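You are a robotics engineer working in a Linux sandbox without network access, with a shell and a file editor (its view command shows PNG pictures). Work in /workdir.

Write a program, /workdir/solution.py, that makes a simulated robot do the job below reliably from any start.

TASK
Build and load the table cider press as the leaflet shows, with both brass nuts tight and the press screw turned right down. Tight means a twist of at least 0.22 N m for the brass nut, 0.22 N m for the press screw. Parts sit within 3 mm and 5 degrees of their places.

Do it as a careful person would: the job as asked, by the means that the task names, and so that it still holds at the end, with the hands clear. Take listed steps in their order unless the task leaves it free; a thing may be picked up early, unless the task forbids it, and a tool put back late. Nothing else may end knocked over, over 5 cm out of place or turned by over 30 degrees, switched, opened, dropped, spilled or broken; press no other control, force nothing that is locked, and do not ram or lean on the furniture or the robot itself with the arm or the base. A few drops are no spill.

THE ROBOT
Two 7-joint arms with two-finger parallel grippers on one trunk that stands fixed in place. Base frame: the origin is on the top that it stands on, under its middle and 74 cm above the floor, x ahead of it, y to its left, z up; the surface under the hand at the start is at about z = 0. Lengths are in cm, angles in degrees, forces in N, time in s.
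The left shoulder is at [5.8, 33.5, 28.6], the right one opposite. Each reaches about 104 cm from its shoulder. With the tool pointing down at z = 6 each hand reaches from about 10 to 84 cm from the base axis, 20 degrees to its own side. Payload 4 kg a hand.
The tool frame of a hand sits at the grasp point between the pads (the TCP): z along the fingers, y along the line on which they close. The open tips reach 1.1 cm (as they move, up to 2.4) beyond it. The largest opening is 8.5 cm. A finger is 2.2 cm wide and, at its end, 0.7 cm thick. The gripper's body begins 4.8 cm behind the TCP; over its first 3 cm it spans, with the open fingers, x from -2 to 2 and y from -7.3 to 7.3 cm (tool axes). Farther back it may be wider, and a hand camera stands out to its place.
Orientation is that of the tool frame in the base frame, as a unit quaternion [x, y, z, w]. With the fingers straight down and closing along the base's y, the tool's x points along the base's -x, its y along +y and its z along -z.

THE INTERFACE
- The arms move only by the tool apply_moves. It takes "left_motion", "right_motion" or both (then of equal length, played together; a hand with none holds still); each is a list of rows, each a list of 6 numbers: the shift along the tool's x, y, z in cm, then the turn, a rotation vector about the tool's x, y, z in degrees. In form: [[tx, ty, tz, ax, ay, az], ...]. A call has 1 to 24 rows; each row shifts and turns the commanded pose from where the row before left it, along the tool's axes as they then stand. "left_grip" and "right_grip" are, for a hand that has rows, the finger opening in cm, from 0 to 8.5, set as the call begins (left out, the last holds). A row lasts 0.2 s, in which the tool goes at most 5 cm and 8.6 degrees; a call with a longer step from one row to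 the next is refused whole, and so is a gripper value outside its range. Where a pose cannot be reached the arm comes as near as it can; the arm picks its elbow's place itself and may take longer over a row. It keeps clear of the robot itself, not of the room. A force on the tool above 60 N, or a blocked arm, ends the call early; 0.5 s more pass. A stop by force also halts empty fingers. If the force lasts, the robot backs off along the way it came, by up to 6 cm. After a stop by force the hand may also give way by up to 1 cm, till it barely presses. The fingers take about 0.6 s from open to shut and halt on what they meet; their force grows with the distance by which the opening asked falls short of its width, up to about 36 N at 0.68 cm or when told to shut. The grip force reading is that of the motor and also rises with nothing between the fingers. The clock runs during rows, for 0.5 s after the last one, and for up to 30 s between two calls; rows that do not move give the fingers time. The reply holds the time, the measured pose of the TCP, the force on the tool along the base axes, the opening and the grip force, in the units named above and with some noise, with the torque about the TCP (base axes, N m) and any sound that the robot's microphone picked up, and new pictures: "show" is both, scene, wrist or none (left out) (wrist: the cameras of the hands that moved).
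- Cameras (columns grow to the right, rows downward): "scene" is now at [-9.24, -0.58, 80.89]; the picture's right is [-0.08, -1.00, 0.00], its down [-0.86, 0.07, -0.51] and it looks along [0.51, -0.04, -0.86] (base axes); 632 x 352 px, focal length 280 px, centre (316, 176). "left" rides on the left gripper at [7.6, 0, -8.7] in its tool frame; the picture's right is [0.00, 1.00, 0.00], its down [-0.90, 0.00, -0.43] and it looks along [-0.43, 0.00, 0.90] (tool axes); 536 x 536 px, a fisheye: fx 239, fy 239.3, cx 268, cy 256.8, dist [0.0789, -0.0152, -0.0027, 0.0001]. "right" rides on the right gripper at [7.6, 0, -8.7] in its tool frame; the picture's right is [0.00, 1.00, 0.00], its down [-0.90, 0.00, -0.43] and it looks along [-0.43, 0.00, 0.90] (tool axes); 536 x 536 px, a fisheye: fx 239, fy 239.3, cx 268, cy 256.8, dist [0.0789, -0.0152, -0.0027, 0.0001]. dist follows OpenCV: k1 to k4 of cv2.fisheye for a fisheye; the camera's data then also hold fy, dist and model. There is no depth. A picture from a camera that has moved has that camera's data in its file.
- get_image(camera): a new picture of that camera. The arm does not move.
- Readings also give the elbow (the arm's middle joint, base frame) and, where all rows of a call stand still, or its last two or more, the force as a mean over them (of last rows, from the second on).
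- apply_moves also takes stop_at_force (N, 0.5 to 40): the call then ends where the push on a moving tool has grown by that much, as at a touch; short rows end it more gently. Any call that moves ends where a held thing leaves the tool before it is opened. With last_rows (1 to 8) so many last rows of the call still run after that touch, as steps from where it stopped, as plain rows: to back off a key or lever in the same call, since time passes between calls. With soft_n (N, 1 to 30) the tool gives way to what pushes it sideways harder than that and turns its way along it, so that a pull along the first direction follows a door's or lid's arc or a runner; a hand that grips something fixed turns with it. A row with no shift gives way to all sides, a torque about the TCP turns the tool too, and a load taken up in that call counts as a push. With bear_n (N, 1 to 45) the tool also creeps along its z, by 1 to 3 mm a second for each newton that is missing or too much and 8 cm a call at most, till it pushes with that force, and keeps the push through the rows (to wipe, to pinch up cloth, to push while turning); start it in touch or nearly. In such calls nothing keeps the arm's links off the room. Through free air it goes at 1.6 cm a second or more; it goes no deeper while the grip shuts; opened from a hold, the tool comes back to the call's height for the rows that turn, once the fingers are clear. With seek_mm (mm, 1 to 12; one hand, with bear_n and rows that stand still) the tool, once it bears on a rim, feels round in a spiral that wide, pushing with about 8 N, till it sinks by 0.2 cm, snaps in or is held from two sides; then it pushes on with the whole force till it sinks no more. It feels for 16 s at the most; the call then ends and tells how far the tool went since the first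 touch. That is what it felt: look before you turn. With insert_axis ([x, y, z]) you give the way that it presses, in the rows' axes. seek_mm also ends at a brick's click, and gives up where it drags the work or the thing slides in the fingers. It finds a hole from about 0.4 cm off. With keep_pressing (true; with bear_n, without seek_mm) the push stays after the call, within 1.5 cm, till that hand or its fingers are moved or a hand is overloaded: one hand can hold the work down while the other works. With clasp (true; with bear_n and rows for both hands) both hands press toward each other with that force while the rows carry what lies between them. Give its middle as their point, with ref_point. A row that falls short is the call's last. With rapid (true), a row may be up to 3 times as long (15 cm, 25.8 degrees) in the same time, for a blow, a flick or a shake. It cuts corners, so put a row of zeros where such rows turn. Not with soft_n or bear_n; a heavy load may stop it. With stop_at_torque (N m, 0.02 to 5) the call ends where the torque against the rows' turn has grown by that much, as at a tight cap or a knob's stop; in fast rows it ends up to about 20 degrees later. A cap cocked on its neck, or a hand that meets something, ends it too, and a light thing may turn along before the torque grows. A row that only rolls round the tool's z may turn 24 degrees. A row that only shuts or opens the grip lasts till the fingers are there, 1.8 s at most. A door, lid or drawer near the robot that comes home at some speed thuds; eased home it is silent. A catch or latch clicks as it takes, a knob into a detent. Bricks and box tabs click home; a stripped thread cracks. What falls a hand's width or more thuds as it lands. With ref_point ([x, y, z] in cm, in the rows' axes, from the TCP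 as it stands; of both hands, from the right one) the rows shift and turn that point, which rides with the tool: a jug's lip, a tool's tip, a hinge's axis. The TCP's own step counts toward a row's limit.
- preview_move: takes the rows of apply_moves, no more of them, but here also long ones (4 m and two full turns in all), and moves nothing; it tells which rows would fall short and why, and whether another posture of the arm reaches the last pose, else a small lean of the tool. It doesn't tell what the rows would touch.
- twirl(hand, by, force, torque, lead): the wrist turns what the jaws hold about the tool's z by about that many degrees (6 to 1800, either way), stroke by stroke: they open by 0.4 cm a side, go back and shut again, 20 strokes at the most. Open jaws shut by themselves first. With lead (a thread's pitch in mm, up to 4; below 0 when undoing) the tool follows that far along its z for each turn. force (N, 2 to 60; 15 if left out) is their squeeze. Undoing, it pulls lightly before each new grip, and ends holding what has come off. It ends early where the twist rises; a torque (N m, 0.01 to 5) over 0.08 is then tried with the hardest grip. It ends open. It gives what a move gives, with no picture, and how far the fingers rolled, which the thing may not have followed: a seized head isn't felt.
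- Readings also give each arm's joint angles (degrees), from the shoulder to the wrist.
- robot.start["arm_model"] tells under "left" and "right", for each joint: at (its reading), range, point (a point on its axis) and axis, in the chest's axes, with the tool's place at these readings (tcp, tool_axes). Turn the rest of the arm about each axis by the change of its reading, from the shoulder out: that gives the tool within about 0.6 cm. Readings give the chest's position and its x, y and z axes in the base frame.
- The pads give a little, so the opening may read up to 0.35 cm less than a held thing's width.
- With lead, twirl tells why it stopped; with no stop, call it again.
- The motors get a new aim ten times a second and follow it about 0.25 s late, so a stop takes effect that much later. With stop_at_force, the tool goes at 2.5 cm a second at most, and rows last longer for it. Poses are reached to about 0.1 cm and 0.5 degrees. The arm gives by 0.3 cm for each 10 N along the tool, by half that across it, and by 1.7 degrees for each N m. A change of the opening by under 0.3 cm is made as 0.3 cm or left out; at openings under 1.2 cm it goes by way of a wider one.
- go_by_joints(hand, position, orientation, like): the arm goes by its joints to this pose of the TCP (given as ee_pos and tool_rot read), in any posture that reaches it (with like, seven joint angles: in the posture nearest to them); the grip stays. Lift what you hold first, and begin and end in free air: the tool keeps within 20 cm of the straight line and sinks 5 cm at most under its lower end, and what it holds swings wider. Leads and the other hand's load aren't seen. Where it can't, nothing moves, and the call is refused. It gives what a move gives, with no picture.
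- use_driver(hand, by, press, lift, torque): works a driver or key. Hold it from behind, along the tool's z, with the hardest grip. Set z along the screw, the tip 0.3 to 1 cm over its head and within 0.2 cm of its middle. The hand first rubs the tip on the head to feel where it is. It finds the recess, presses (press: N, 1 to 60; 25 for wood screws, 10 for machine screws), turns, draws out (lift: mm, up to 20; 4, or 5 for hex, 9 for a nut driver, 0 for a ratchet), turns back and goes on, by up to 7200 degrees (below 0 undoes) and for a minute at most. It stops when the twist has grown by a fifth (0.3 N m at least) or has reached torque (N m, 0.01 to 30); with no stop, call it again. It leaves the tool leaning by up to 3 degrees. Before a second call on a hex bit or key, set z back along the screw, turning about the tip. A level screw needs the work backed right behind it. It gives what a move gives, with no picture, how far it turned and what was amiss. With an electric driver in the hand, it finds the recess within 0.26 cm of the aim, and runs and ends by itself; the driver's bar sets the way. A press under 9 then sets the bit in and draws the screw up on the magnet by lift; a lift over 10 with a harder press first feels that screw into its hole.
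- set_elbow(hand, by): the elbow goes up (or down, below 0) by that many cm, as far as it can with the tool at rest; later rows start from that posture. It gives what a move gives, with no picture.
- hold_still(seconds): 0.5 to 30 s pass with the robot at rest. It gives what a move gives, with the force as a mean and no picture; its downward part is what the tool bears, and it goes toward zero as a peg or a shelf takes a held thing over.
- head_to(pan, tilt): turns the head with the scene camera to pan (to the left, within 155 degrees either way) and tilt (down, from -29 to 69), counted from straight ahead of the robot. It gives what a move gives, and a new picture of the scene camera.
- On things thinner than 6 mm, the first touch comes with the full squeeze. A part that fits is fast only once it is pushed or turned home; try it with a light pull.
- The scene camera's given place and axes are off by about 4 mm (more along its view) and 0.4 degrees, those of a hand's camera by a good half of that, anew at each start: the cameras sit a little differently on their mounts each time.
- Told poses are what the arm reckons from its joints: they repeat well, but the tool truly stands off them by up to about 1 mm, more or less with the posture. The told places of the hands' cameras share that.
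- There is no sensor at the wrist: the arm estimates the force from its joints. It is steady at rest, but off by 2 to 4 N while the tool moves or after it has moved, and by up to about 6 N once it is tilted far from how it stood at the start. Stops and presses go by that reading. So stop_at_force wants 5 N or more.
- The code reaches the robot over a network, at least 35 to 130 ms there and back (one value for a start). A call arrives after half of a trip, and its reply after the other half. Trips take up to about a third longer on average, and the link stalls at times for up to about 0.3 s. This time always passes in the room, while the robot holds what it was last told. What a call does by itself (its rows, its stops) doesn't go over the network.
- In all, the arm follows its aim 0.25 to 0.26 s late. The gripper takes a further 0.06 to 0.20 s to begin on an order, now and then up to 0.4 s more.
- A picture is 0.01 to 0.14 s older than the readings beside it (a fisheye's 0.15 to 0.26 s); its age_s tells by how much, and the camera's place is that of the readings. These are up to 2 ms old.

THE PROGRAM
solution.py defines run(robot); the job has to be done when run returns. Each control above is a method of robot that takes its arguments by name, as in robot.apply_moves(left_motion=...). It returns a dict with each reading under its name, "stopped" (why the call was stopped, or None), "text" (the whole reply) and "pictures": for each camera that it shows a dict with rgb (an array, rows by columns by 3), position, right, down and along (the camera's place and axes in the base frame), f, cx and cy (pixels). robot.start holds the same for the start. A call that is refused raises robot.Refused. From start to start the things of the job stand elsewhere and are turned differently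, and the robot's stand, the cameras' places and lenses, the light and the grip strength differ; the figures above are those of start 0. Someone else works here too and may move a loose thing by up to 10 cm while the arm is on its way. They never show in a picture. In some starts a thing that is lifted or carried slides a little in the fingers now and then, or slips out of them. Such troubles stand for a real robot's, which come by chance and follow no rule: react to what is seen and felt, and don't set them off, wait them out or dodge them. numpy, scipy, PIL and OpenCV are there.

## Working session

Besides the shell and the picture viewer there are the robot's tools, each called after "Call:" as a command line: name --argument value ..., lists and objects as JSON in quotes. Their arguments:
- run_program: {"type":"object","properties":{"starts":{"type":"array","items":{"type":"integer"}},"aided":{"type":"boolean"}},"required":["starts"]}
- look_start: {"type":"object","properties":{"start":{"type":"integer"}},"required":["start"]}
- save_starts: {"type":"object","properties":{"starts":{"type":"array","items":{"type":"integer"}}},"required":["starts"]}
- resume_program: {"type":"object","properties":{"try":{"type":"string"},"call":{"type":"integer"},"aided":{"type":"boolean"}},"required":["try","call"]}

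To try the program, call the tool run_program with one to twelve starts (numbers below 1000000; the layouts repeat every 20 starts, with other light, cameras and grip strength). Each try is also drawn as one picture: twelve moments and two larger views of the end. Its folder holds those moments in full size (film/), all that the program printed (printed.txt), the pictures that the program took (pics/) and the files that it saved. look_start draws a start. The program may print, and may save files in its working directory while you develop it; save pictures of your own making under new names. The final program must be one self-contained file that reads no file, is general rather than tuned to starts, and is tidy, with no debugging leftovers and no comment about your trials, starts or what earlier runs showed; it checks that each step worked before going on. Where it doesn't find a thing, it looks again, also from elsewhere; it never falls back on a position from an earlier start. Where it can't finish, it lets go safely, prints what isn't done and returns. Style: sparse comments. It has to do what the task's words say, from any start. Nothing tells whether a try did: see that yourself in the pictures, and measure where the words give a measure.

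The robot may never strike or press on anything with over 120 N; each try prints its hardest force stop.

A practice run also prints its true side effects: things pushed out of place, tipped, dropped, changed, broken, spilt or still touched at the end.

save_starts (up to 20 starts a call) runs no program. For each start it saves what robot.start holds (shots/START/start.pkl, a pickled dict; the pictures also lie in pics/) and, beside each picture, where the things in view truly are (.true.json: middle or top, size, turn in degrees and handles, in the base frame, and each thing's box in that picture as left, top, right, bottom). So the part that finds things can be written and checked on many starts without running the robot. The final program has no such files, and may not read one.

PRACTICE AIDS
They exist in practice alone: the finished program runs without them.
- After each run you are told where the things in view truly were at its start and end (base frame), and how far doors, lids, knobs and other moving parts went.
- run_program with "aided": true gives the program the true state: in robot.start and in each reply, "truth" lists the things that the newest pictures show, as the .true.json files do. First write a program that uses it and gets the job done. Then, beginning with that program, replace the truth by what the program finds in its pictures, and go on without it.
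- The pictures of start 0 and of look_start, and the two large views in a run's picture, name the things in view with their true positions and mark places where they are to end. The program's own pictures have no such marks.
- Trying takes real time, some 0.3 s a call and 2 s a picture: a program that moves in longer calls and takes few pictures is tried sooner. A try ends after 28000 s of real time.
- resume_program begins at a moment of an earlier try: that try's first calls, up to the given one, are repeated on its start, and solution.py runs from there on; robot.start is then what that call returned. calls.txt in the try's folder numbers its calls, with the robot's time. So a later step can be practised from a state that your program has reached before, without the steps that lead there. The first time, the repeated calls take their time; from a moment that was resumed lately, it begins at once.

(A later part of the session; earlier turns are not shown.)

```bash
cd /workdir; for k in 74 87; do echo == $k; grep -n -B6 -A6 "PRINT" runs/020_start$k/log.txt | grep -v set_elbow | cut -c1-230; done
```

```text
== 74
143-[252 472]  plan right 8.71 [ 54.6  -30.11   6.2 ] w 0.92 tilt 0.12 0.15 to [ 43.77 -14.61   8.6 ] 
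144-[254 477]  confirm [-0.03 -0.    0.  ] [('stave', 0.73)] err [-0.03 -0.01  0.  ] lean 0.2/0
145-[254 477]  plan right 8.53 [ 54.57 -30.11   6.2 ] w 0.92 tilt 0.12 0.15 to [ 43.77 -14.61   8.6 ] 
146-[256 479]  confirm [-0.01 -0.01  0.  ] [('stave', 0.72)] err [-0.04 -0.02  0.  ] lean 0.2/0
147-[260 486]  picked 0.92
148-[261 488]    call apply_moves {} [ 46.72 -18.88  25.08] F [0.8, -0.1, -0.6] T [0.0, 0.2, 0.28] o 0.0 j7 -3.3 stopped in row 10 (right hand): the held thing left the tool; the comm ['heard: thud']
149:[261 488] PRINT Trying again: the stave slipped out [('stave', 0.72)]
150-[269 501] REVIEW (array([ 46.76, -18.91]), 22) missing ['stave'] top hoop [ 83.6 -28.8   2.2] 0.87 ; pulp bag [ 68.3 -13.2   5.1] 0.74 ; pressing plate [ 67.8 -43.6   3.1] 0.76 ; beam [54.7  3.9  2.2] 0.95 ; brass nut [28.4 29
151-[269 501] BRING stave
152-[269 501]  plan left 16.04 [ 29.91 -33.1    1.39] w 3 tilt 45.0 55.79 to [ 54.72 -30.04   6.2 ] SPOT
153-[273 522]  confirm [-0.13  0.43 -0.03] [('stave', 0.18), ('stave', 0.32)] err [ -9.92 -18.67  -7.25] lean 94.1/0
154-[273 522]  plan left 13.96 [ 29.78 -32.67   1.35] w 3 tilt 45.18 49.15 to [ 54.72 -30.04   6.2 ] SPOT
155:[275 525] PRINT Trying again: the stave is not where it was [('stave', 0.21), ('stave', 0.25)]
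156-[284 548] REVIEW (array([ 29.78, -32.67]), 22) missing ['stave'] top hoop [ 83.6 -28.8   2.2] 0.87 ; pulp bag [ 68.3 -13.2   5.1] 0.74 ; pressing plate [ 67.8 -43.6   3.1] 0.76 ; beam [54.7  3.9  2.2] 0.95 ; brass nut [28.4 29
157-[284 548] BRING stave
158-[284 548]  plan left 13.64 [ 32.11 -31.37   0.53] w 3 tilt 36.01 53.22 to [ 54.72 -30.04   6.2 ] SPOT
159:[287 566] PRINT Trying again: the stave is not where it was [('stave', 0.27), ('stave', 0.15)]
160-[295 579] REVIEW (array([ 32.11, -31.37]), 22) missing [] top hoop [ 83.6 -28.8   2.2] 0.87 ; pulp bag [ 68.3 -13.2   5.1] 0.74 ; pressing plate [ 67.8 -43.6   3.1] 0.76 ; beam [54.7  3.9  2.2] 0.95 ; brass nut [28.4 29.6  2.1
161-[295 579] BRING stave
162-[295 579]  plan right 46.8 [ 49.18 -20.26   4.35] w 3 tilt 40.18 10.03 to [ 56.85 -27.91   1.65] SPOT
163-[299 605]  confirm [ 0.23 -0.02  0.03] [('stave', 0.66), ('stave', 0.92)] err [ 0.11 -0.17  0.68] lean 58.4/64
164-[299 605]  plan right 43.53 [ 49.41 -20.27   4.38] w 3 tilt 37.63 3.63 to [ 56.85 -27.91   1.65] SPOT
165-[301 614]  confirm [-0.16  0.2  -0.22] [('stave', 0.64), ('stave', 0.72)] err [-0.04  0.03  0.46] lean 61.6/64
166-[304 620]    call apply_moves {'right_grip': 0.0} [ 51.73 -23.63   4.72] F [1.3, 0.8, 0.5] T [-0.28, 0.31, 0.32] o 0.0 j7 135.2 stopped in row 1 (right hand): the held thing left the tool; the comma []
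167:[305 621] PRINT Trying again: the jaws miss the stave [('stave', 0.64), ('stave', 0.72)]
168-[313 637] REVIEW (array([ 49.26, -20.07]), 22) missing [] top hoop [ 83.6 -28.8   2.2] 0.87 ; pulp bag [ 68.4 -13.2   5.2] 0.74 ; pressing plate [ 67.8 -43.6   3.1] 0.76 ; beam [54.7  3.9  2.2] 0.95 ; brass nut [28.4 29.6  2.1
169-[313 637] BRING stave
170-[313 637]  plan right 6.78 [ 48.64 -21.77   1.65] w 3 tilt 36.0 54.0 to [ 56.85 -27.91   6.2 ] SPOT
171-[315 645]  confirm [ 0.24 -0.03  0.  ] [('stave', 0.64)] err [ 0.18  0.09 -1.65] lean 90.0/71
172-[315 645]  plan right 6.29 [ 48.88 -21.81   1.65] w 3 tilt 36.0 54.0 to [ 56.85 -27.91   6.2 ] SPOT
173-[317 649]  confirm [0.04 0.02 0.  ] [('stave', 0.65)] err [ 0.22  0.11 -1.65] lean 90.0/71
174-[321 655]  picked 3.01
176-[324 663]  sight hold [ 2.19 16.34  0.07] [ 0.61  0.02 -0.12] seat [0. 0. 0.] [0.12, 0.16, 0.04, 0.07, 0.05, 0.18, 0.04, 0.07, 0.04, 0.17, 0.14, 0.04, 0.07, 0.16, 0.18, 0.16, 0.11, 0.13, 0.17, 0.16, 0.11, 0.85, 0.67] err [ 0.0
177:[324 663] PRINT Trying again: the stave has shifted in the fingers [('stave', 0.13), ('stave', 0.17), ('stave', 0.16), ('stave', 0.11), ('stave', 0.85), ('stave', 0.67)]
178-[326 668]  sight hold [-0. -0. -0.] [-0.  0.  0.] seat [0. 0. 0.] [0.61, 0.35, 0.37, 0.33, 0.25] err [0.15 0.31 0.33] lean 109.7/111
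179-[329 671]  sight hold [ 0.  0. -0.] [0. 0. 0.] seat [0. 0. 0.] [0.4, 0.36, 0.29, 0.22, 0.23] err [0.12 0.36 0.31] lean 109.7/111
180-[332 674]  release at [ 0.03 -0.01 -0.08] F [-0.1, 0.0, 2.7]
181-[339 687]  seated [-0.11 -0.18 -0.18] [('stave', 0.62), ('stave', 0.47)] err [0.04 0.31 1.46] lean 111.2/90
182-[339 687] BRING stave
183-[339 687]  plan right 6.13 [ 56.74 -28.09   3.16] w 3 tilt 24.03 44.78 to [ 56.85 -27.91   6.2 ] SPOT
== 87
138-[240 471]  plan right 48.05 [ 18.04 -11.63   0.45] w 3 tilt 24.0 24.0 to [ 63.04 -29.98   1.65] SPOT
139-[244 491]  confirm [ 0.12 -0.14  0.  ] [('stave', 0.96)] err [-0.04 -0.17 -0.05] lean 90.0/90
140-[244 491]  plan right 47.04 [ 18.16 -11.77   0.45] w 3 tilt 24.0 24.0 to [ 63.04 -29.98   1.65] SPOT
141-[246 500]  confirm [0.08 0.17 0.  ] [('stave', 0.63)] err [ 0.03 -0.   -0.05] lean 90.0/90
142-[250 507]  picked 3.0
143-[251 508]    call apply_moves {} [ 16.63 -14.62  18.6 ] F [0.2, 0.9, 1.4] T [0.04, -0.2, -0.04] o 0.0 j7 0.0 stopped in row 5 (right hand): the held thing left the tool; the comma []
144:[251 508] PRINT Trying again: the stave slipped out [('stave', 0.63)]
145-[259 520] REVIEW (array([ 18.27, -11.64]), 22) missing ['screw holder'] top hoop [ 86.  -27.4   1.9] 0.84 7; pulp bag [ 68.4 -13.3   5.1] 0.69 ; pressing plate [ 73.1 -45.8   3. ] 0.67 10; beam [54.7  3.9  2.2] 0.93 ; brass nu
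146-[259 520] BRING stave
147-[259 520]  plan right 46.85 [ 21.63 -15.57   0.45] w 3 tilt 24.0 24.0 to [ 63.04 -29.98   1.65] SPOT
148-[261 536]  confirm [-0.01 -0.13  0.  ] [('stave', 0.95)] err [-0.08 -0.09 -0.05] lean 90.0/90
149-[261 536]  plan right 46.85 [ 21.62 -15.69   0.45] w 3 tilt 24.0 24.0 to [ 63.04 -29.98   1.65] SPOT
150-[263 545]  confirm [0.11 0.16 0.  ] [('stave', 0.59)] err [ 0.02  0.06 -0.05] lean 90.0/90
--
195-[360 720] BRING pressing plate
196-[360 720]  plan right 1.11 [ 73.15 -45.75   3.03] w 4.12 tilt 0.11 9.89 to [42.69 -8.15 12.1 ] 
197-[362 724]  confirm [ 0.05  0.04 -0.  ] [('plate', 0.89), ('plate', 0.88)] err [-0.1  -0.01  0.02] lean 10.0/11
198-[362 724]  plan right 0.9 [ 73.2  -45.71   3.02] w 4.12 tilt 0.05 10.03 to [42.69 -8.15 12.1 ] 
199-[364 728]  confirm [0.06 0.01 0.01] [('plate', 0.83), ('plate', 0.85)] err [-0.05 -0.01  0.03] lean 10.5/11
200-[368 735]    call apply_moves {} [ 73.5  -45.88  10.29] F [1.9, 0.8, 2.4] T [-0.04, 0.13, -0.03] o 0.91 j7 -35.0 stopped in row 5 (right hand): the held thing left the tool; the comma []
201:[368 735] PRINT Trying again: the pressing plate slipped out [('plate', 0.83), ('plate', 0.85)]
202-[376 750] REVIEW (array([ 73.32, -45.69]), 22) missing ['screw holder'] beam [54.7  3.9  2.2] 0.93 ; brass nut [25.6 18.7  2.1] 0.68 ; brass nut [35.1 21.4  2.1] 0.61 ; washer [20.7 29.3  2.2] 0.58 ; washer [24.9 33.6  2.2] 0.
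203-[376 750] BRING pressing plate
204-[376 750]  plan right 1.17 [ 73.72 -45.69   2.93] w 4.12 tilt 0.03 8.5 to [42.69 -8.15 12.1 ] 
205-[378 754]  confirm [-0.03 -0.01 -0.  ] [('plate', 0.9), ('plate', 0.9)] err [-0.11  0.    0.03] lean 8.7/10
206-[378 754]  plan right 0.97 [ 73.69 -45.7    2.93] w 4.12 tilt 0.06 8.67 to [42.69 -8.15 12.1 ] 
207-[380 757]  confirm [-0. -0. -0.] [('plate', 0.48), ('plate', 0.48)] err [-7.81 -3.8   0.33] lean 8.8/7
208:[384 764] PRINT Trying again: the jaws miss the pressing plate [('plate', 0.48), ('plate', 0.48)]
209-[392 779] REVIEW (array([ 73.69, -45.7 ]), 22) missing ['screw holder'] beam [54.7  3.9  2.2] 0.93 ; brass nut [25.6 18.7  2.1] 0.68 ; brass nut [35.1 21.4  2.1] 0.61 ; washer [20.7 29.3  2.2] 0.58 ; washer [24.9 33.6  2.2] 0.
210-[392 779] BRING pressing plate
211-[392 779]  plan right 2.3 [ 81.38 -41.97   2.61] w 4.12 tilt 12.15 18.18 to [42.69 -8.15 12.1 ] 
212-[394 784]  confirm [0.   0.04 0.01] [('plate', 0.71), ('plate', 0.7)] err [-0.12 -0.03  0.02] lean 6.6/7
213-[394 784]  plan right 2.09 [ 81.38 -41.93   2.62] w 4.12 tilt 12.16 18.33 to [42.69 -8.15 12.1 ] 
214-[396 787]  confirm [ 0.01 -0.    0.03] [('plate', 0.74), ('plate', 0.75)] err [-0.11 -0.03  0.05] lean 7.0/7
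--
263-[490 951]  plan right 3.04 [25.61 18.71  2.07] w 3.2 tilt 0.0 0.0 to [34.95 -0.33 20.77] 
264-[492 955]  confirm [ 0.16 -0.04 -0.  ] [('s nut', 0.94)] 
265-[492 955]  plan right 2.44 [25.78 18.67  2.07] w 2.93 tilt 0.0 0.0 to [34.95 -0.33 20.77] 
266-[494 959]  confirm [-0.01  0.   -0.  ] [('s nut', 0.89)] 
267-[495 962]    call apply_moves {'stop_at_force': 6.5} [25.7  18.71  5.66] F [0.2, 1.1, 2.3] T [-0.29, -0.08, 0.16] o 3.88 j7 -9.7 stopped in row 8 (right hand): the force on the tool changed by as muc []
268-[496 963]    call apply_moves {'stop_at_force': 6.5} [25.75 18.72  5.64] F [-0.3, 1.5, 1.6] T [-0.27, -0.23, -0.01] o 3.88 j7 -9.6 stopped in row 3 (right hand): the force on the tool changed by as muc []
269:[496 963] PRINT Trying again: the fingers do not get down to the brass nut [('s nut', 0.89)]
270-[504 975] REVIEW (array([25.77, 18.67]), 22) missing ['screw holder'] brass nut [25.8 18.7  2.1] 0.71 ; press screw [39.3 15.8  5.8] 0.53 ;
271-[504 975] BRING brass nut
272-[504 975]  plan right 2.83 [25.77 18.65  2.07] w 3.2 tilt 0.0 0.0 to [34.95 -0.33 20.77] 
273-[506 978]  confirm [ 0.01  0.   -0.  ] [('s nut', 0.95)] 
274-[506 978]  plan right 2.82 [25.78 18.65  2.07] w 3.2 tilt 0.0 0.0 to [34.95 -0.33 20.77] 
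275-[508 981]  confirm [-0.01  0.   -0.  ] [('s nut', 0.82)] 
```

```bash
cd /workdir && ls && wc -l src/* && cat build.sh
```

```text
__pycache__
ba.py
build.sh
c1.py
c10.py
c11.py
c12.py
c13.py
c14.py
c15.py
c2.py
c3.py
c4.py
c5.py
c6.py
c7.py
c8.py
c9.py
cal0.pkl
caml.pkl
cams.pkl
d.pkl
data.py
debug.py
dev.py
e1.py
e2.py
e3.py
e4.py
e5.py
ed.py
f1.py
f2.py
inst.pkl
lib0.py
lib1.py
m1.py
m2.py
m3.py
m4.py
meas.py
mock.py
mont.py
mos.py
old
pics
rp.py
runs
s1.py
s2.py
s3.py
s4.py
s5.py
s6.py
shots
show.py
solution.py
src
st
start0
t1.py
t2.py
t3.py
t4.py
t5.py
util.py
v
x1.py
x10.py
x11.py
x12.py
x2.py
x3.py
x4.py
x5.py
x6.py
x7.py
x8.py
x9.py
xl.py
xt.py
y1.py
y2.py
y3.py
y4.py
y5.py
y6.py
y7.py
y8.py
y9.py
z1.py
z2.py
z3.py
z4.py
z5.py
  133 src/10_geometry.py
  205 src/20_shapes.py
   70 src/25_kit.py
  324 src/30_vision.py
  220 src/40_world.py
  178 src/50_arm.py
  256 src/60_plan.py
  401 src/70_job.py
 1787 total
#!/bin/sh
# ./build.sh            final program
# ./build.sh dev [state.pkl] [extra.py]
cd /workdir && cat src/*.py > solution.py
if [ "$1" = dev ]; then echo "RESUME = '$2'" >> solution.py; cat debug.py $3 >> solution.py; fi
python3 -m py_compile solution.py
```

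```bash
cd /workdir && cat src/70_job.py
```

```text
# ---------------------------------------------------------------- the job

CLOSE = (6, 4, 3, 2, 1.5, 1)


class Job:
    def __init__(self, robot):
        self.robot, self.arms = robot, [Arm(robot, side) for side in ('right', 'left')]
        self.world = World([arm.shoulder for arm in self.arms])
        self.planner = Planner(self.world, self.arms)
        self.arm, self.stood, self.unsure, self.tight = self.arms[1], None, [], []

    def build(self):
        self.insist(self.survey)
        for step in STEPS:
            while self.planner.seats(step):
                self.insist(self.bring, step)
            for thing in self.world.seated(step.shape) * (step.shape in THREADS):
                self.insist(self.tighten, thing)

    def insist(self, action, *what):
        for tries_left in range(9, -1, -1):
            try:
                self.recover()
                return action(*what)
            except (Trouble, self.robot.Refused) as trouble:
                if not tries_left:
                    raise
                print('Trying again:', trouble)
                if getattr(trouble, 'place', None) is not None:
                    self.unsure.append(trouble.place)

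    def recover(self):
        """Frees the hand and looks at the places where something went wrong."""
        arm = self.arm
        if arm.load and not arm.holding:
            self.world.things.remove(arm.load)
            arm.load = None
        if arm.load:
            held = Grasp(arm.load, arm.load.local, arm.width)
            plan = self.planner.best([held], self.planner.spots(arm.load, self.stood), [arm], arm)
            if not plan:
                raise Trouble(f'no room to set the {arm.load.shape.name} down')
            self.place(plan.seat)
        while self.unsure:
            place = self.unsure[0] * FLAT
            views = self.look_over(place + 9 * heading(np.arange(4) * 90 + self.arm.roll), 31)
            self.world.review(views, (place[:2], 22))
            self.unsure = [other for other in self.unsure if length(other * FLAT - place) > 8]

    def finish(self):
        """Sets down what the hand holds, takes the arms away and tells what is not done."""
        self.unsure = []
        try:
            self.insist(self.use, None)
        except (Trouble, self.robot.Refused):
            arm, held = self.arm, self.arm.holding
            arm.load = None
            if held:
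                arm.feel(raised(arm.T, 1 - at(arm.T)[2]), 0.3)
                arm.grip(arm.opening + 2)
            arm.line(raised(arm.T, 12))
        for step in STEPS:
            parts = self.world.seated(step.shape)
            if len(parts) < step.shape.count:
                print(f'Not done: {step.shape.name}, {len(parts)} of {step.shape.count} in place')
            elif step.shape in THREADS and any(part not in self.tight for part in parts):
                print(f'Not done: {step.shape.name} not tight')

    # ------------------------------------------------------------ getting about

    def use(self, arm):
        for other in sorted(self.arms, key=lambda other: other is not self.arm):
            if other is not arm and other.off(other.park) > 5:
                self.arm = other
                self.travel(other.park)
        self.arm = arm or self.arm

    def travel(self, goal, opening=None):
        arm = self.arm
        for _ in range(3):
            path = self.planner.route(arm, goal, max(opening or 0, arm.opening))
            if arm.follow(path, 3.3 if arm.load else 4.5, opening):
                raise Trouble('the hand met something on its way', at(arm.T))
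            arm.mind_elbow()
            if arm.off(goal) < 0.8:
                return
        self.planner.failed.append(goal)
        raise Trouble('the hand falls short of a pose')

    def look_from(self, goal, opening=None):
        self.travel(goal, opening)
        return self.arm.look()

    def look_over(self, places, height):
        views, arms = [], sorted(self.arms, key=lambda arm: arm is not self.arm)
        costs = np.array([[self.planner.outlook(arm, place, height)[1] for arm in arms] for place in places]) + [0, 1]
        for i, arm in enumerate(arms):
            own = list(places[(costs.argmin(1) == i) & np.isfinite(costs[:, i])])
            while own:
                self.use(arm)
                own.sort(key=lambda place: -length(place - at(arm.T)))
                views.append(self.look_from(self.planner.outlook(arm, own.pop(), height)[0]))
        return views

    # ------------------------------------------------------------ finding things

    def survey(self):
        world = self.world
        world.things = [thing for thing in world.things if thing.shape in (TABLE, MAST, COLUMN)]
        early = [View(picture) for picture in self.robot.start['pictures'].values()]
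        if self.arm.reading is self.robot.start:
            world.find(BASE, early, WORKSPACE)
        if not world.all(BASE):
            world.find(BASE, self.look_over(mesh((30, 48, 66), (-24, 0, 24), [0]), 40), WORKSPACE)
        if not world.all(BASE):
            raise Trouble('the press base is not to be seen')
        *others, base = sorted(world.all(BASE), key=trust)
        world.things = world.without(*others)
        views = [view for arm in self.arms for view in self.calibrate(arm, base)]
        world.find_mat(views + early, WORKSPACE)
        places = np.vstack([mesh((-38, -21, 21, 38), (-9, 9), [0]), mesh((-10, 10), [21], [0])])
        views += self.look_over(carry(world.all(MAT)[0].T, places), 38)
        world.find_mat(views, WORKSPACE)
        world.fence_leaflet(views, WORKSPACE)
        for shape in RING, HOOP, BAG, PLATE, BEAM, RACK, STAVE, HOLDER, NUT, WASHER, SCREW:
            world.find(shape, views, WORKSPACE)
        self.planner.unseen = []

    def calibrate(self, arm, base):
        """Views of the base from three sides tell how the hand's camera sits on its mount."""
        self.use(arm)
        rolls = np.array([120, 0, -120]) * (1 if arm.roll > 0 else -1)
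        views = [self.look_from(arm.upright(at(base.T) * FLAT + 30 * UP, roll) @ pose((-2, 0, 0))) for roll in rolls]
        search(base, views, [], [1.2, 1.2, 0, 0, 0, 4], tries=300)
        fit(base, views, [], [1, 1, 0, 0, 0, 3], reaches=(5, 5, 4, 3, 2, 1.5, 1), calibrate=True)
        base.trust = proof(base, views, []) or 0
        if base.trust < SURE:
            raise Trouble('the press base is not where it seemed to be')
        return views

    def seek(self, shape):
        """Looks for missing parts over all of the mat and round it, from other places each time."""
        shift = np.random.default_rng(round(self.arm.reading['time'])).uniform(-6, 6, 3) * FLAT
        places = mesh(range(-45, 46, 18), (-18, 0, 18), [0]) + shift
        self.world.review(self.look_over(carry(self.world.all(MAT)[0].T, places), 30), WORKSPACE)
        if not self.world.loose(shape):
            self.world.misses = []
            raise Trouble(f'a {shape.name} is not to be found')

    def confirm(self, thing, views):
        """Makes sure of the pose of a thing that is to be taken, and of what stands close to it."""
        world, place = self.world, thing.middle
        score = world.refit(thing, views, CLOSE)
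        if score is None:
            return
        if score < SURE or thing.trust < SURE or not thing.flat:
            other = Thing(thing.shape, thing.T, trust=0)
            world.things.remove(thing)
            if world.locate(other, views, askew=True) > score + 0.03:
                thing.T, thing.flat, score = other.T, other.flat, other.trust
            world.things.append(thing)
        if score < LIKELY:
            world.strike(thing)
            raise Trouble(f'the {thing.shape.name} is not where it was', place)
        thing.trust = max(thing.trust, score)
        for other in [other for shape in (STAVE, BAG, SCREW) for other in world.loose(shape) if other is not thing]:
            if other.trust >= SURE and length(other.middle - place) < 14:
                score = world.refit(other, views)
                if score is not None and score < 0.15:
                    world.things.remove(other)
                    raise Trouble(f'a {other.shape.name} has moved', other.middle)

    # ------------------------------------------------------------ moving parts

    def bring(self, step):
        for _ in range(3):
            if all(thing.trust < LIKELY for thing in self.world.loose(step.shape)):
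                self.seek(step.shape)
            plan = self.planner.fetch(step, self.world.loose(step.shape), self.arms, self.arm)
            if not plan:
                self.free(step)
                raise Trouble(f'no way to take the {step.shape.name} where it was')
            seat = self.pick(step, plan)
            self.place(seat)
            if seat.on:
                return
        raise Trouble(f'the {step.shape.name} cannot be held in a way that fits')

    def free(self, step):
        """Pushes a part that the jaws cannot get at into the open or, failing that, looks everything over again."""
        strokes = [self.planner.shove(step, thing) for thing in self.world.loose(step.shape) if thing.trust >= SURE]
        if not any(strokes):
            return self.seek(step.shape)
        _, arm, thing, start, end = min(filter(None, strokes), key=first)
        self.use(arm)
        self.travel(raised(start, HOVER), 0)
        self.unsure.append(thing.middle + (at(end) - at(start)) / 2)
        if arm.feel(start, 0.3):
            arm.feel(end, 0.4)
            arm.line(moved(arm.T, unit(at(start) - at(end))), 1)
        arm.line(raised(arm.T, HOVER), 2)

    def approach(self, step, plan):
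        """Brings the open hand over the part, and plans again with what it sees there."""
        arm, thing, planner, views = plan.arm, plan.grasp.thing, self.planner, []
        self.use(arm)
        above = planner.peek(arm, plan.grasp)
        if above is not None:
            views.append(self.look_from(above))
            self.confirm(thing, views)
            plan = planner.fetch(step, [thing], [arm], arm)
            if not plan:
                raise Trouble(f'the {thing.shape.name} is hard to get at', thing.middle)
        opening = planner.jaws(plan.grasp, thing.T, planner.obstacles(arm, thing))[1]
        views.append(self.look_from(raised(plan.grasp.tool(), HOVER), opening))
        self.confirm(thing, views)
        if np.isinf(planner.jaws(plan.grasp, thing.T, planner.obstacles(arm, thing), slack=0.15)[0]):
            raise Trouble(f'no room for the fingers at the {thing.shape.name}')
        return plan

    def pick(self, step, plan):
        """Takes the part, and tells which seat the grasp is meant for."""
        arm, thing = plan.arm, plan.grasp.thing
        try:
            plan = self.approach(step, plan)
            goal, opening = plan.grasp.tool(), arm.opening
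            if arm.feel(raised(goal, 1.2), 0.5):
                arm.feel(goal, 0.3)
            if arm.off(goal) > 0.35:
                raise Trouble(f'the fingers do not get down to the {thing.shape.name}', thing.middle)
            arm.grip(0)
            if abs(arm.opening - plan.grasp.width) > 0.45:
                arm.grip(opening)
                self.world.strike(thing)
                raise Trouble(f'the jaws miss the {thing.shape.name}', thing.middle)
        except Trouble:
            self.planner.failed.append(plan.grasp.tool())
            thing.trust *= 0.75
            raise
        error = inverse(arm.T) @ goal
        self.stood, arm.load, arm.width = thing.T, thing, plan.grasp.width
        thing.on, thing.trust, thing.flat = arm, 1, False
        thing.local = pose(at(error) * [1, 0, 1], turn_of(error) * [0, 1, 0]) @ plan.grasp.hold
        arm.line(raised(arm.T, 4.5), 1.5)
        return plan.seat

    def check_hold(self, view, shaken):
        """The hold is taken to be as it was, unless the picture clearly shows that the part has slid or turned.
        A part that is held far from its middle is measured anyway."""
        arm, load = self.arm, self.arm.load
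        others, pivot = self.world.without(load), arm.T @ pose((finger_tip(arm.width) - 0.8) * UP)

        def merit(T):
            guess = Thing(load.shape, T)
            fit(guess, [view], others, [0.08, 0.05, 0.08, 0.3, 0.5, 0.3], pivot, CLOSE[2:])
            return proof(guess, [view], others) or 0

        then, across = -load.T[:3, :3] @ self.stood[2, :3], axis(arm.T, 1)
        ways = np.linspace(-UP, then, 1 + int(angle_between(-UP, then) / 20))
        ways = unit(ways - np.outer(ways @ across, across))
        slid = [moved(load.T, way * slide) for way in ways for slide in (0.3, 0.55, 0.8, 1.1)]
        guesses = [(max(merit(load.T), 0.25) + 0.2, load.T)] + [(merit(T), T) for T in slid]
        for swing_by in (12, 50) * bool(shaken or max(guesses, key=first)[0] < 0.5):
            guess = Thing(load.shape, load.T)
            search(guess, [view], others, [0.5, 0.05, 0.8, 2, swing_by, 2], pivot, 1500)
            fit(guess, [view], others, [0.1, 0.05, 0.1, 1, 2, 1], pivot)
            guesses.append((merit(guess.T) - 0.1, guess.T))
        load.T = max(guesses, key=first)[1]
        if length((load.middle - at(pivot)) * FLAT) > 5:
            guess = Thing(load.shape, load.T)
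            search(guess, [view], others, [0.1, 0.05, 0.1, 2, 2, 3.5], pivot)
            fit(guess, [view], others, [0.05, 0.03, 0.05, 1, 1, 2], pivot)
            if (proof(guess, [view], others) or 0) > SURE:
                load.T = guess.T

    def sight(self, seat, shaken=False):
        """Finds, in one picture, how the part sits in the fingers and where its seat is."""
        view = self.arm.look()
        self.check_hold(view, shaken)
        if seat.on:
            before, others = seat.on.T, self.world.without(seat.on)
            fit(seat.on, [view], others, [0.15, 0.15, 0.15, 0, 0, 1], reaches=CLOSE[1:])
            found = proof(seat.on, [view], others)
            seat.on.T = raised(seat.on.T, (at(before) - at(seat.on.T))[2])
            if found is not None and found < 0.2:
                seat.on.T = before
                raise Trouble('the press is not where it was', seat.middle)

    def place(self, seat):
        arm, thing = self.arm, self.arm.load

        def goal(rise):
            return raised(seat.T @ inverse(thing.local), rise)

        def height():
            return (thing.middle - seat.middle)[2]

        self.travel(goal(seat.above))
        for attempt in range(4):
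            self.sight(seat, attempt > 0)
            held = Grasp(thing, thing.local, arm.width)
            cost, opening, drop = self.planner.jaws(held, seat.T, self.planner.obstacles(arm), seat.drop, 0.25)
            if np.isinf(cost + arm.effort(goal(0))[0]):
                raise Trouble(f'the {thing.shape.name} has shifted in the fingers')
            if attempt == 0:
                arm.line(goal(height()), 2)
                if arm.feel(goal(seat.entry + 1), 0.5):
                    self.sight(seat)
            for rise in seat.entry + np.array([0.6, 0.3]):
                if height() > rise + 0.1:
                    arm.feel(goal(rise), 0.3)
            arm.feel(goal(drop or -0.15), 0.25)
            for spiral, caught in (1.5, drop + 0.3), (4, max(drop + 0.3, seat.entry - 0.5)):
                if attempt and seat.entry and height() > caught:
                    arm.send([STILL] * 4, bear_n=8, seek_mm=spiral, insert_axis=(-arm.T[2, :3]).tolist())
                    arm.feel(raised(arm.T, (drop or -0.15) - height()), 0.25)
            if height() < drop + 0.3 or not seat.entry or attempt and height() < 0.6 * seat.entry:
                return self.release(seat, opening)
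            if height() > seat.entry - 0.3:
                thing.T = raised(thing.T, seat.entry - height())
            arm.line(raised(arm.T, seat.entry + 0.9 - height()), 1)
        raise Trouble(f'the {thing.shape.name} does not go in', seat.middle)

    def release(self, seat, opening):
        """Lets go, and checks that the part has stayed at its seat."""
        arm, thing, world = self.arm, self.arm.load, self.world
        arm.load = None
        thing.attach(seat.on)
        thing.T, thing.flat = seat.T, True
        arm.grip(opening)
        arm.line(raised(arm.T, HOVER), 2)
        views, others = [arm.look()], world.without(thing)
        for second in False, True:
            if second:
                views += self.look_over(thing.middle * FLAT + 7 * heading(np.array([45, 225])), at(seat.T)[2] + 24)
            seen = Thing(thing.shape, seat.T)
            fit(seen, views, others, [0.15, 0.15, 0.15 if second else 0.02, 1.5, 1.5, 3], seat.T, CLOSE[1:])
            miss = inverse(seat.T) @ seen.T
            if (proof(seen, views, others) or 0) > LIKELY and length(at(miss)) < 0.21 and lean(miss) < 4:
                thing.T = seen.T if thing.shape is STAVE else turned(moved(seat.T, (seen.middle - seat.middle) * FLAT),
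                                                                     turn_of(seen.T @ inverse(seat.T)) * UP)
                return
        world.things.remove(thing)
        thing.attach(None)
        if world.locate(thing, views, askew=True) > LIKELY:
            world.things.append(thing)
        raise Trouble(f'the {thing.shape.name} is not in its place', None if thing in world.things else seat.middle)

    # ------------------------------------------------------------ threads

    def tighten(self, thing):
        lead, home = THREADS[thing.shape]
        point, _, width, bite, _ = thing.shape.grips[0]
        world, base = self.world, self.world.all(BASE)[0]

        def over(arm, roll, rise):
            return arm.upright(at(thing.T) + (point[2] + finger_tip(width) - bite + rise) * UP, roll)

        def measure(rolls):
            views, before = [self.look_from(over(arm, roll, 4), width + 1.8) for roll in rolls], thing.T
            if world.track(thing, views, [0.8, 0.8, 1, 0, 0, 30]) < LIKELY:
                thing.T = before
                raise Trouble(f'the {thing.shape.name} is not to be seen', thing.middle)
            seen = thing.T
            world.refit(base, views, CLOSE)
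            thing.T = seen

        arm = min(self.arms, key=lambda arm: arm.effort(over(arm, 0, 0), HOVER)[0] + (arm is not self.arm))
        self.use(arm)
        measure((90, -90))
        goal = over(arm, 0, 0)
        goal = turned(goal, UP * wrap(bearing(axis(thing.T, 0)) - bearing(axis(goal, 0)), 60))
        self.travel(raised(goal, 2.5))
        try:
            if not (arm.feel(raised(goal, 1), 0.4) and arm.feel(goal, 0.25)):
                raise Trouble(f'the fingers do not get down to the {thing.shape.name}')
            stops = []
            while len(stops) < 7 and sum(map(bool, stops)) < 2:
                stops.append(arm.call('twirl', hand=arm.side, by=720, lead=lead, torque=TORQUE) or '')
                if length((at(arm.T) - at(goal)) * FLAT) > 0.6:
                    raise Trouble(f'the hand has strayed from the {thing.shape.name}', thing.middle)
        finally:
            arm.grip(width + 1.8)
            arm.line(raised(arm.T, 4), 2)
        measure((-90, 90))
        if 'torque asked for' not in stops[-1] or (at(thing.T) - at(base.T))[2] > home + 0.3:
            raise Trouble(f'the {thing.shape.name} is not down and tight')
        self.tight.append(thing)


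def run(robot):
    job = Job(robot)
    try:
        job.build()
    except (Trouble, robot.Refused) as trouble:
        print('Stopping:', trouble)
    finally:
        job.finish()
```

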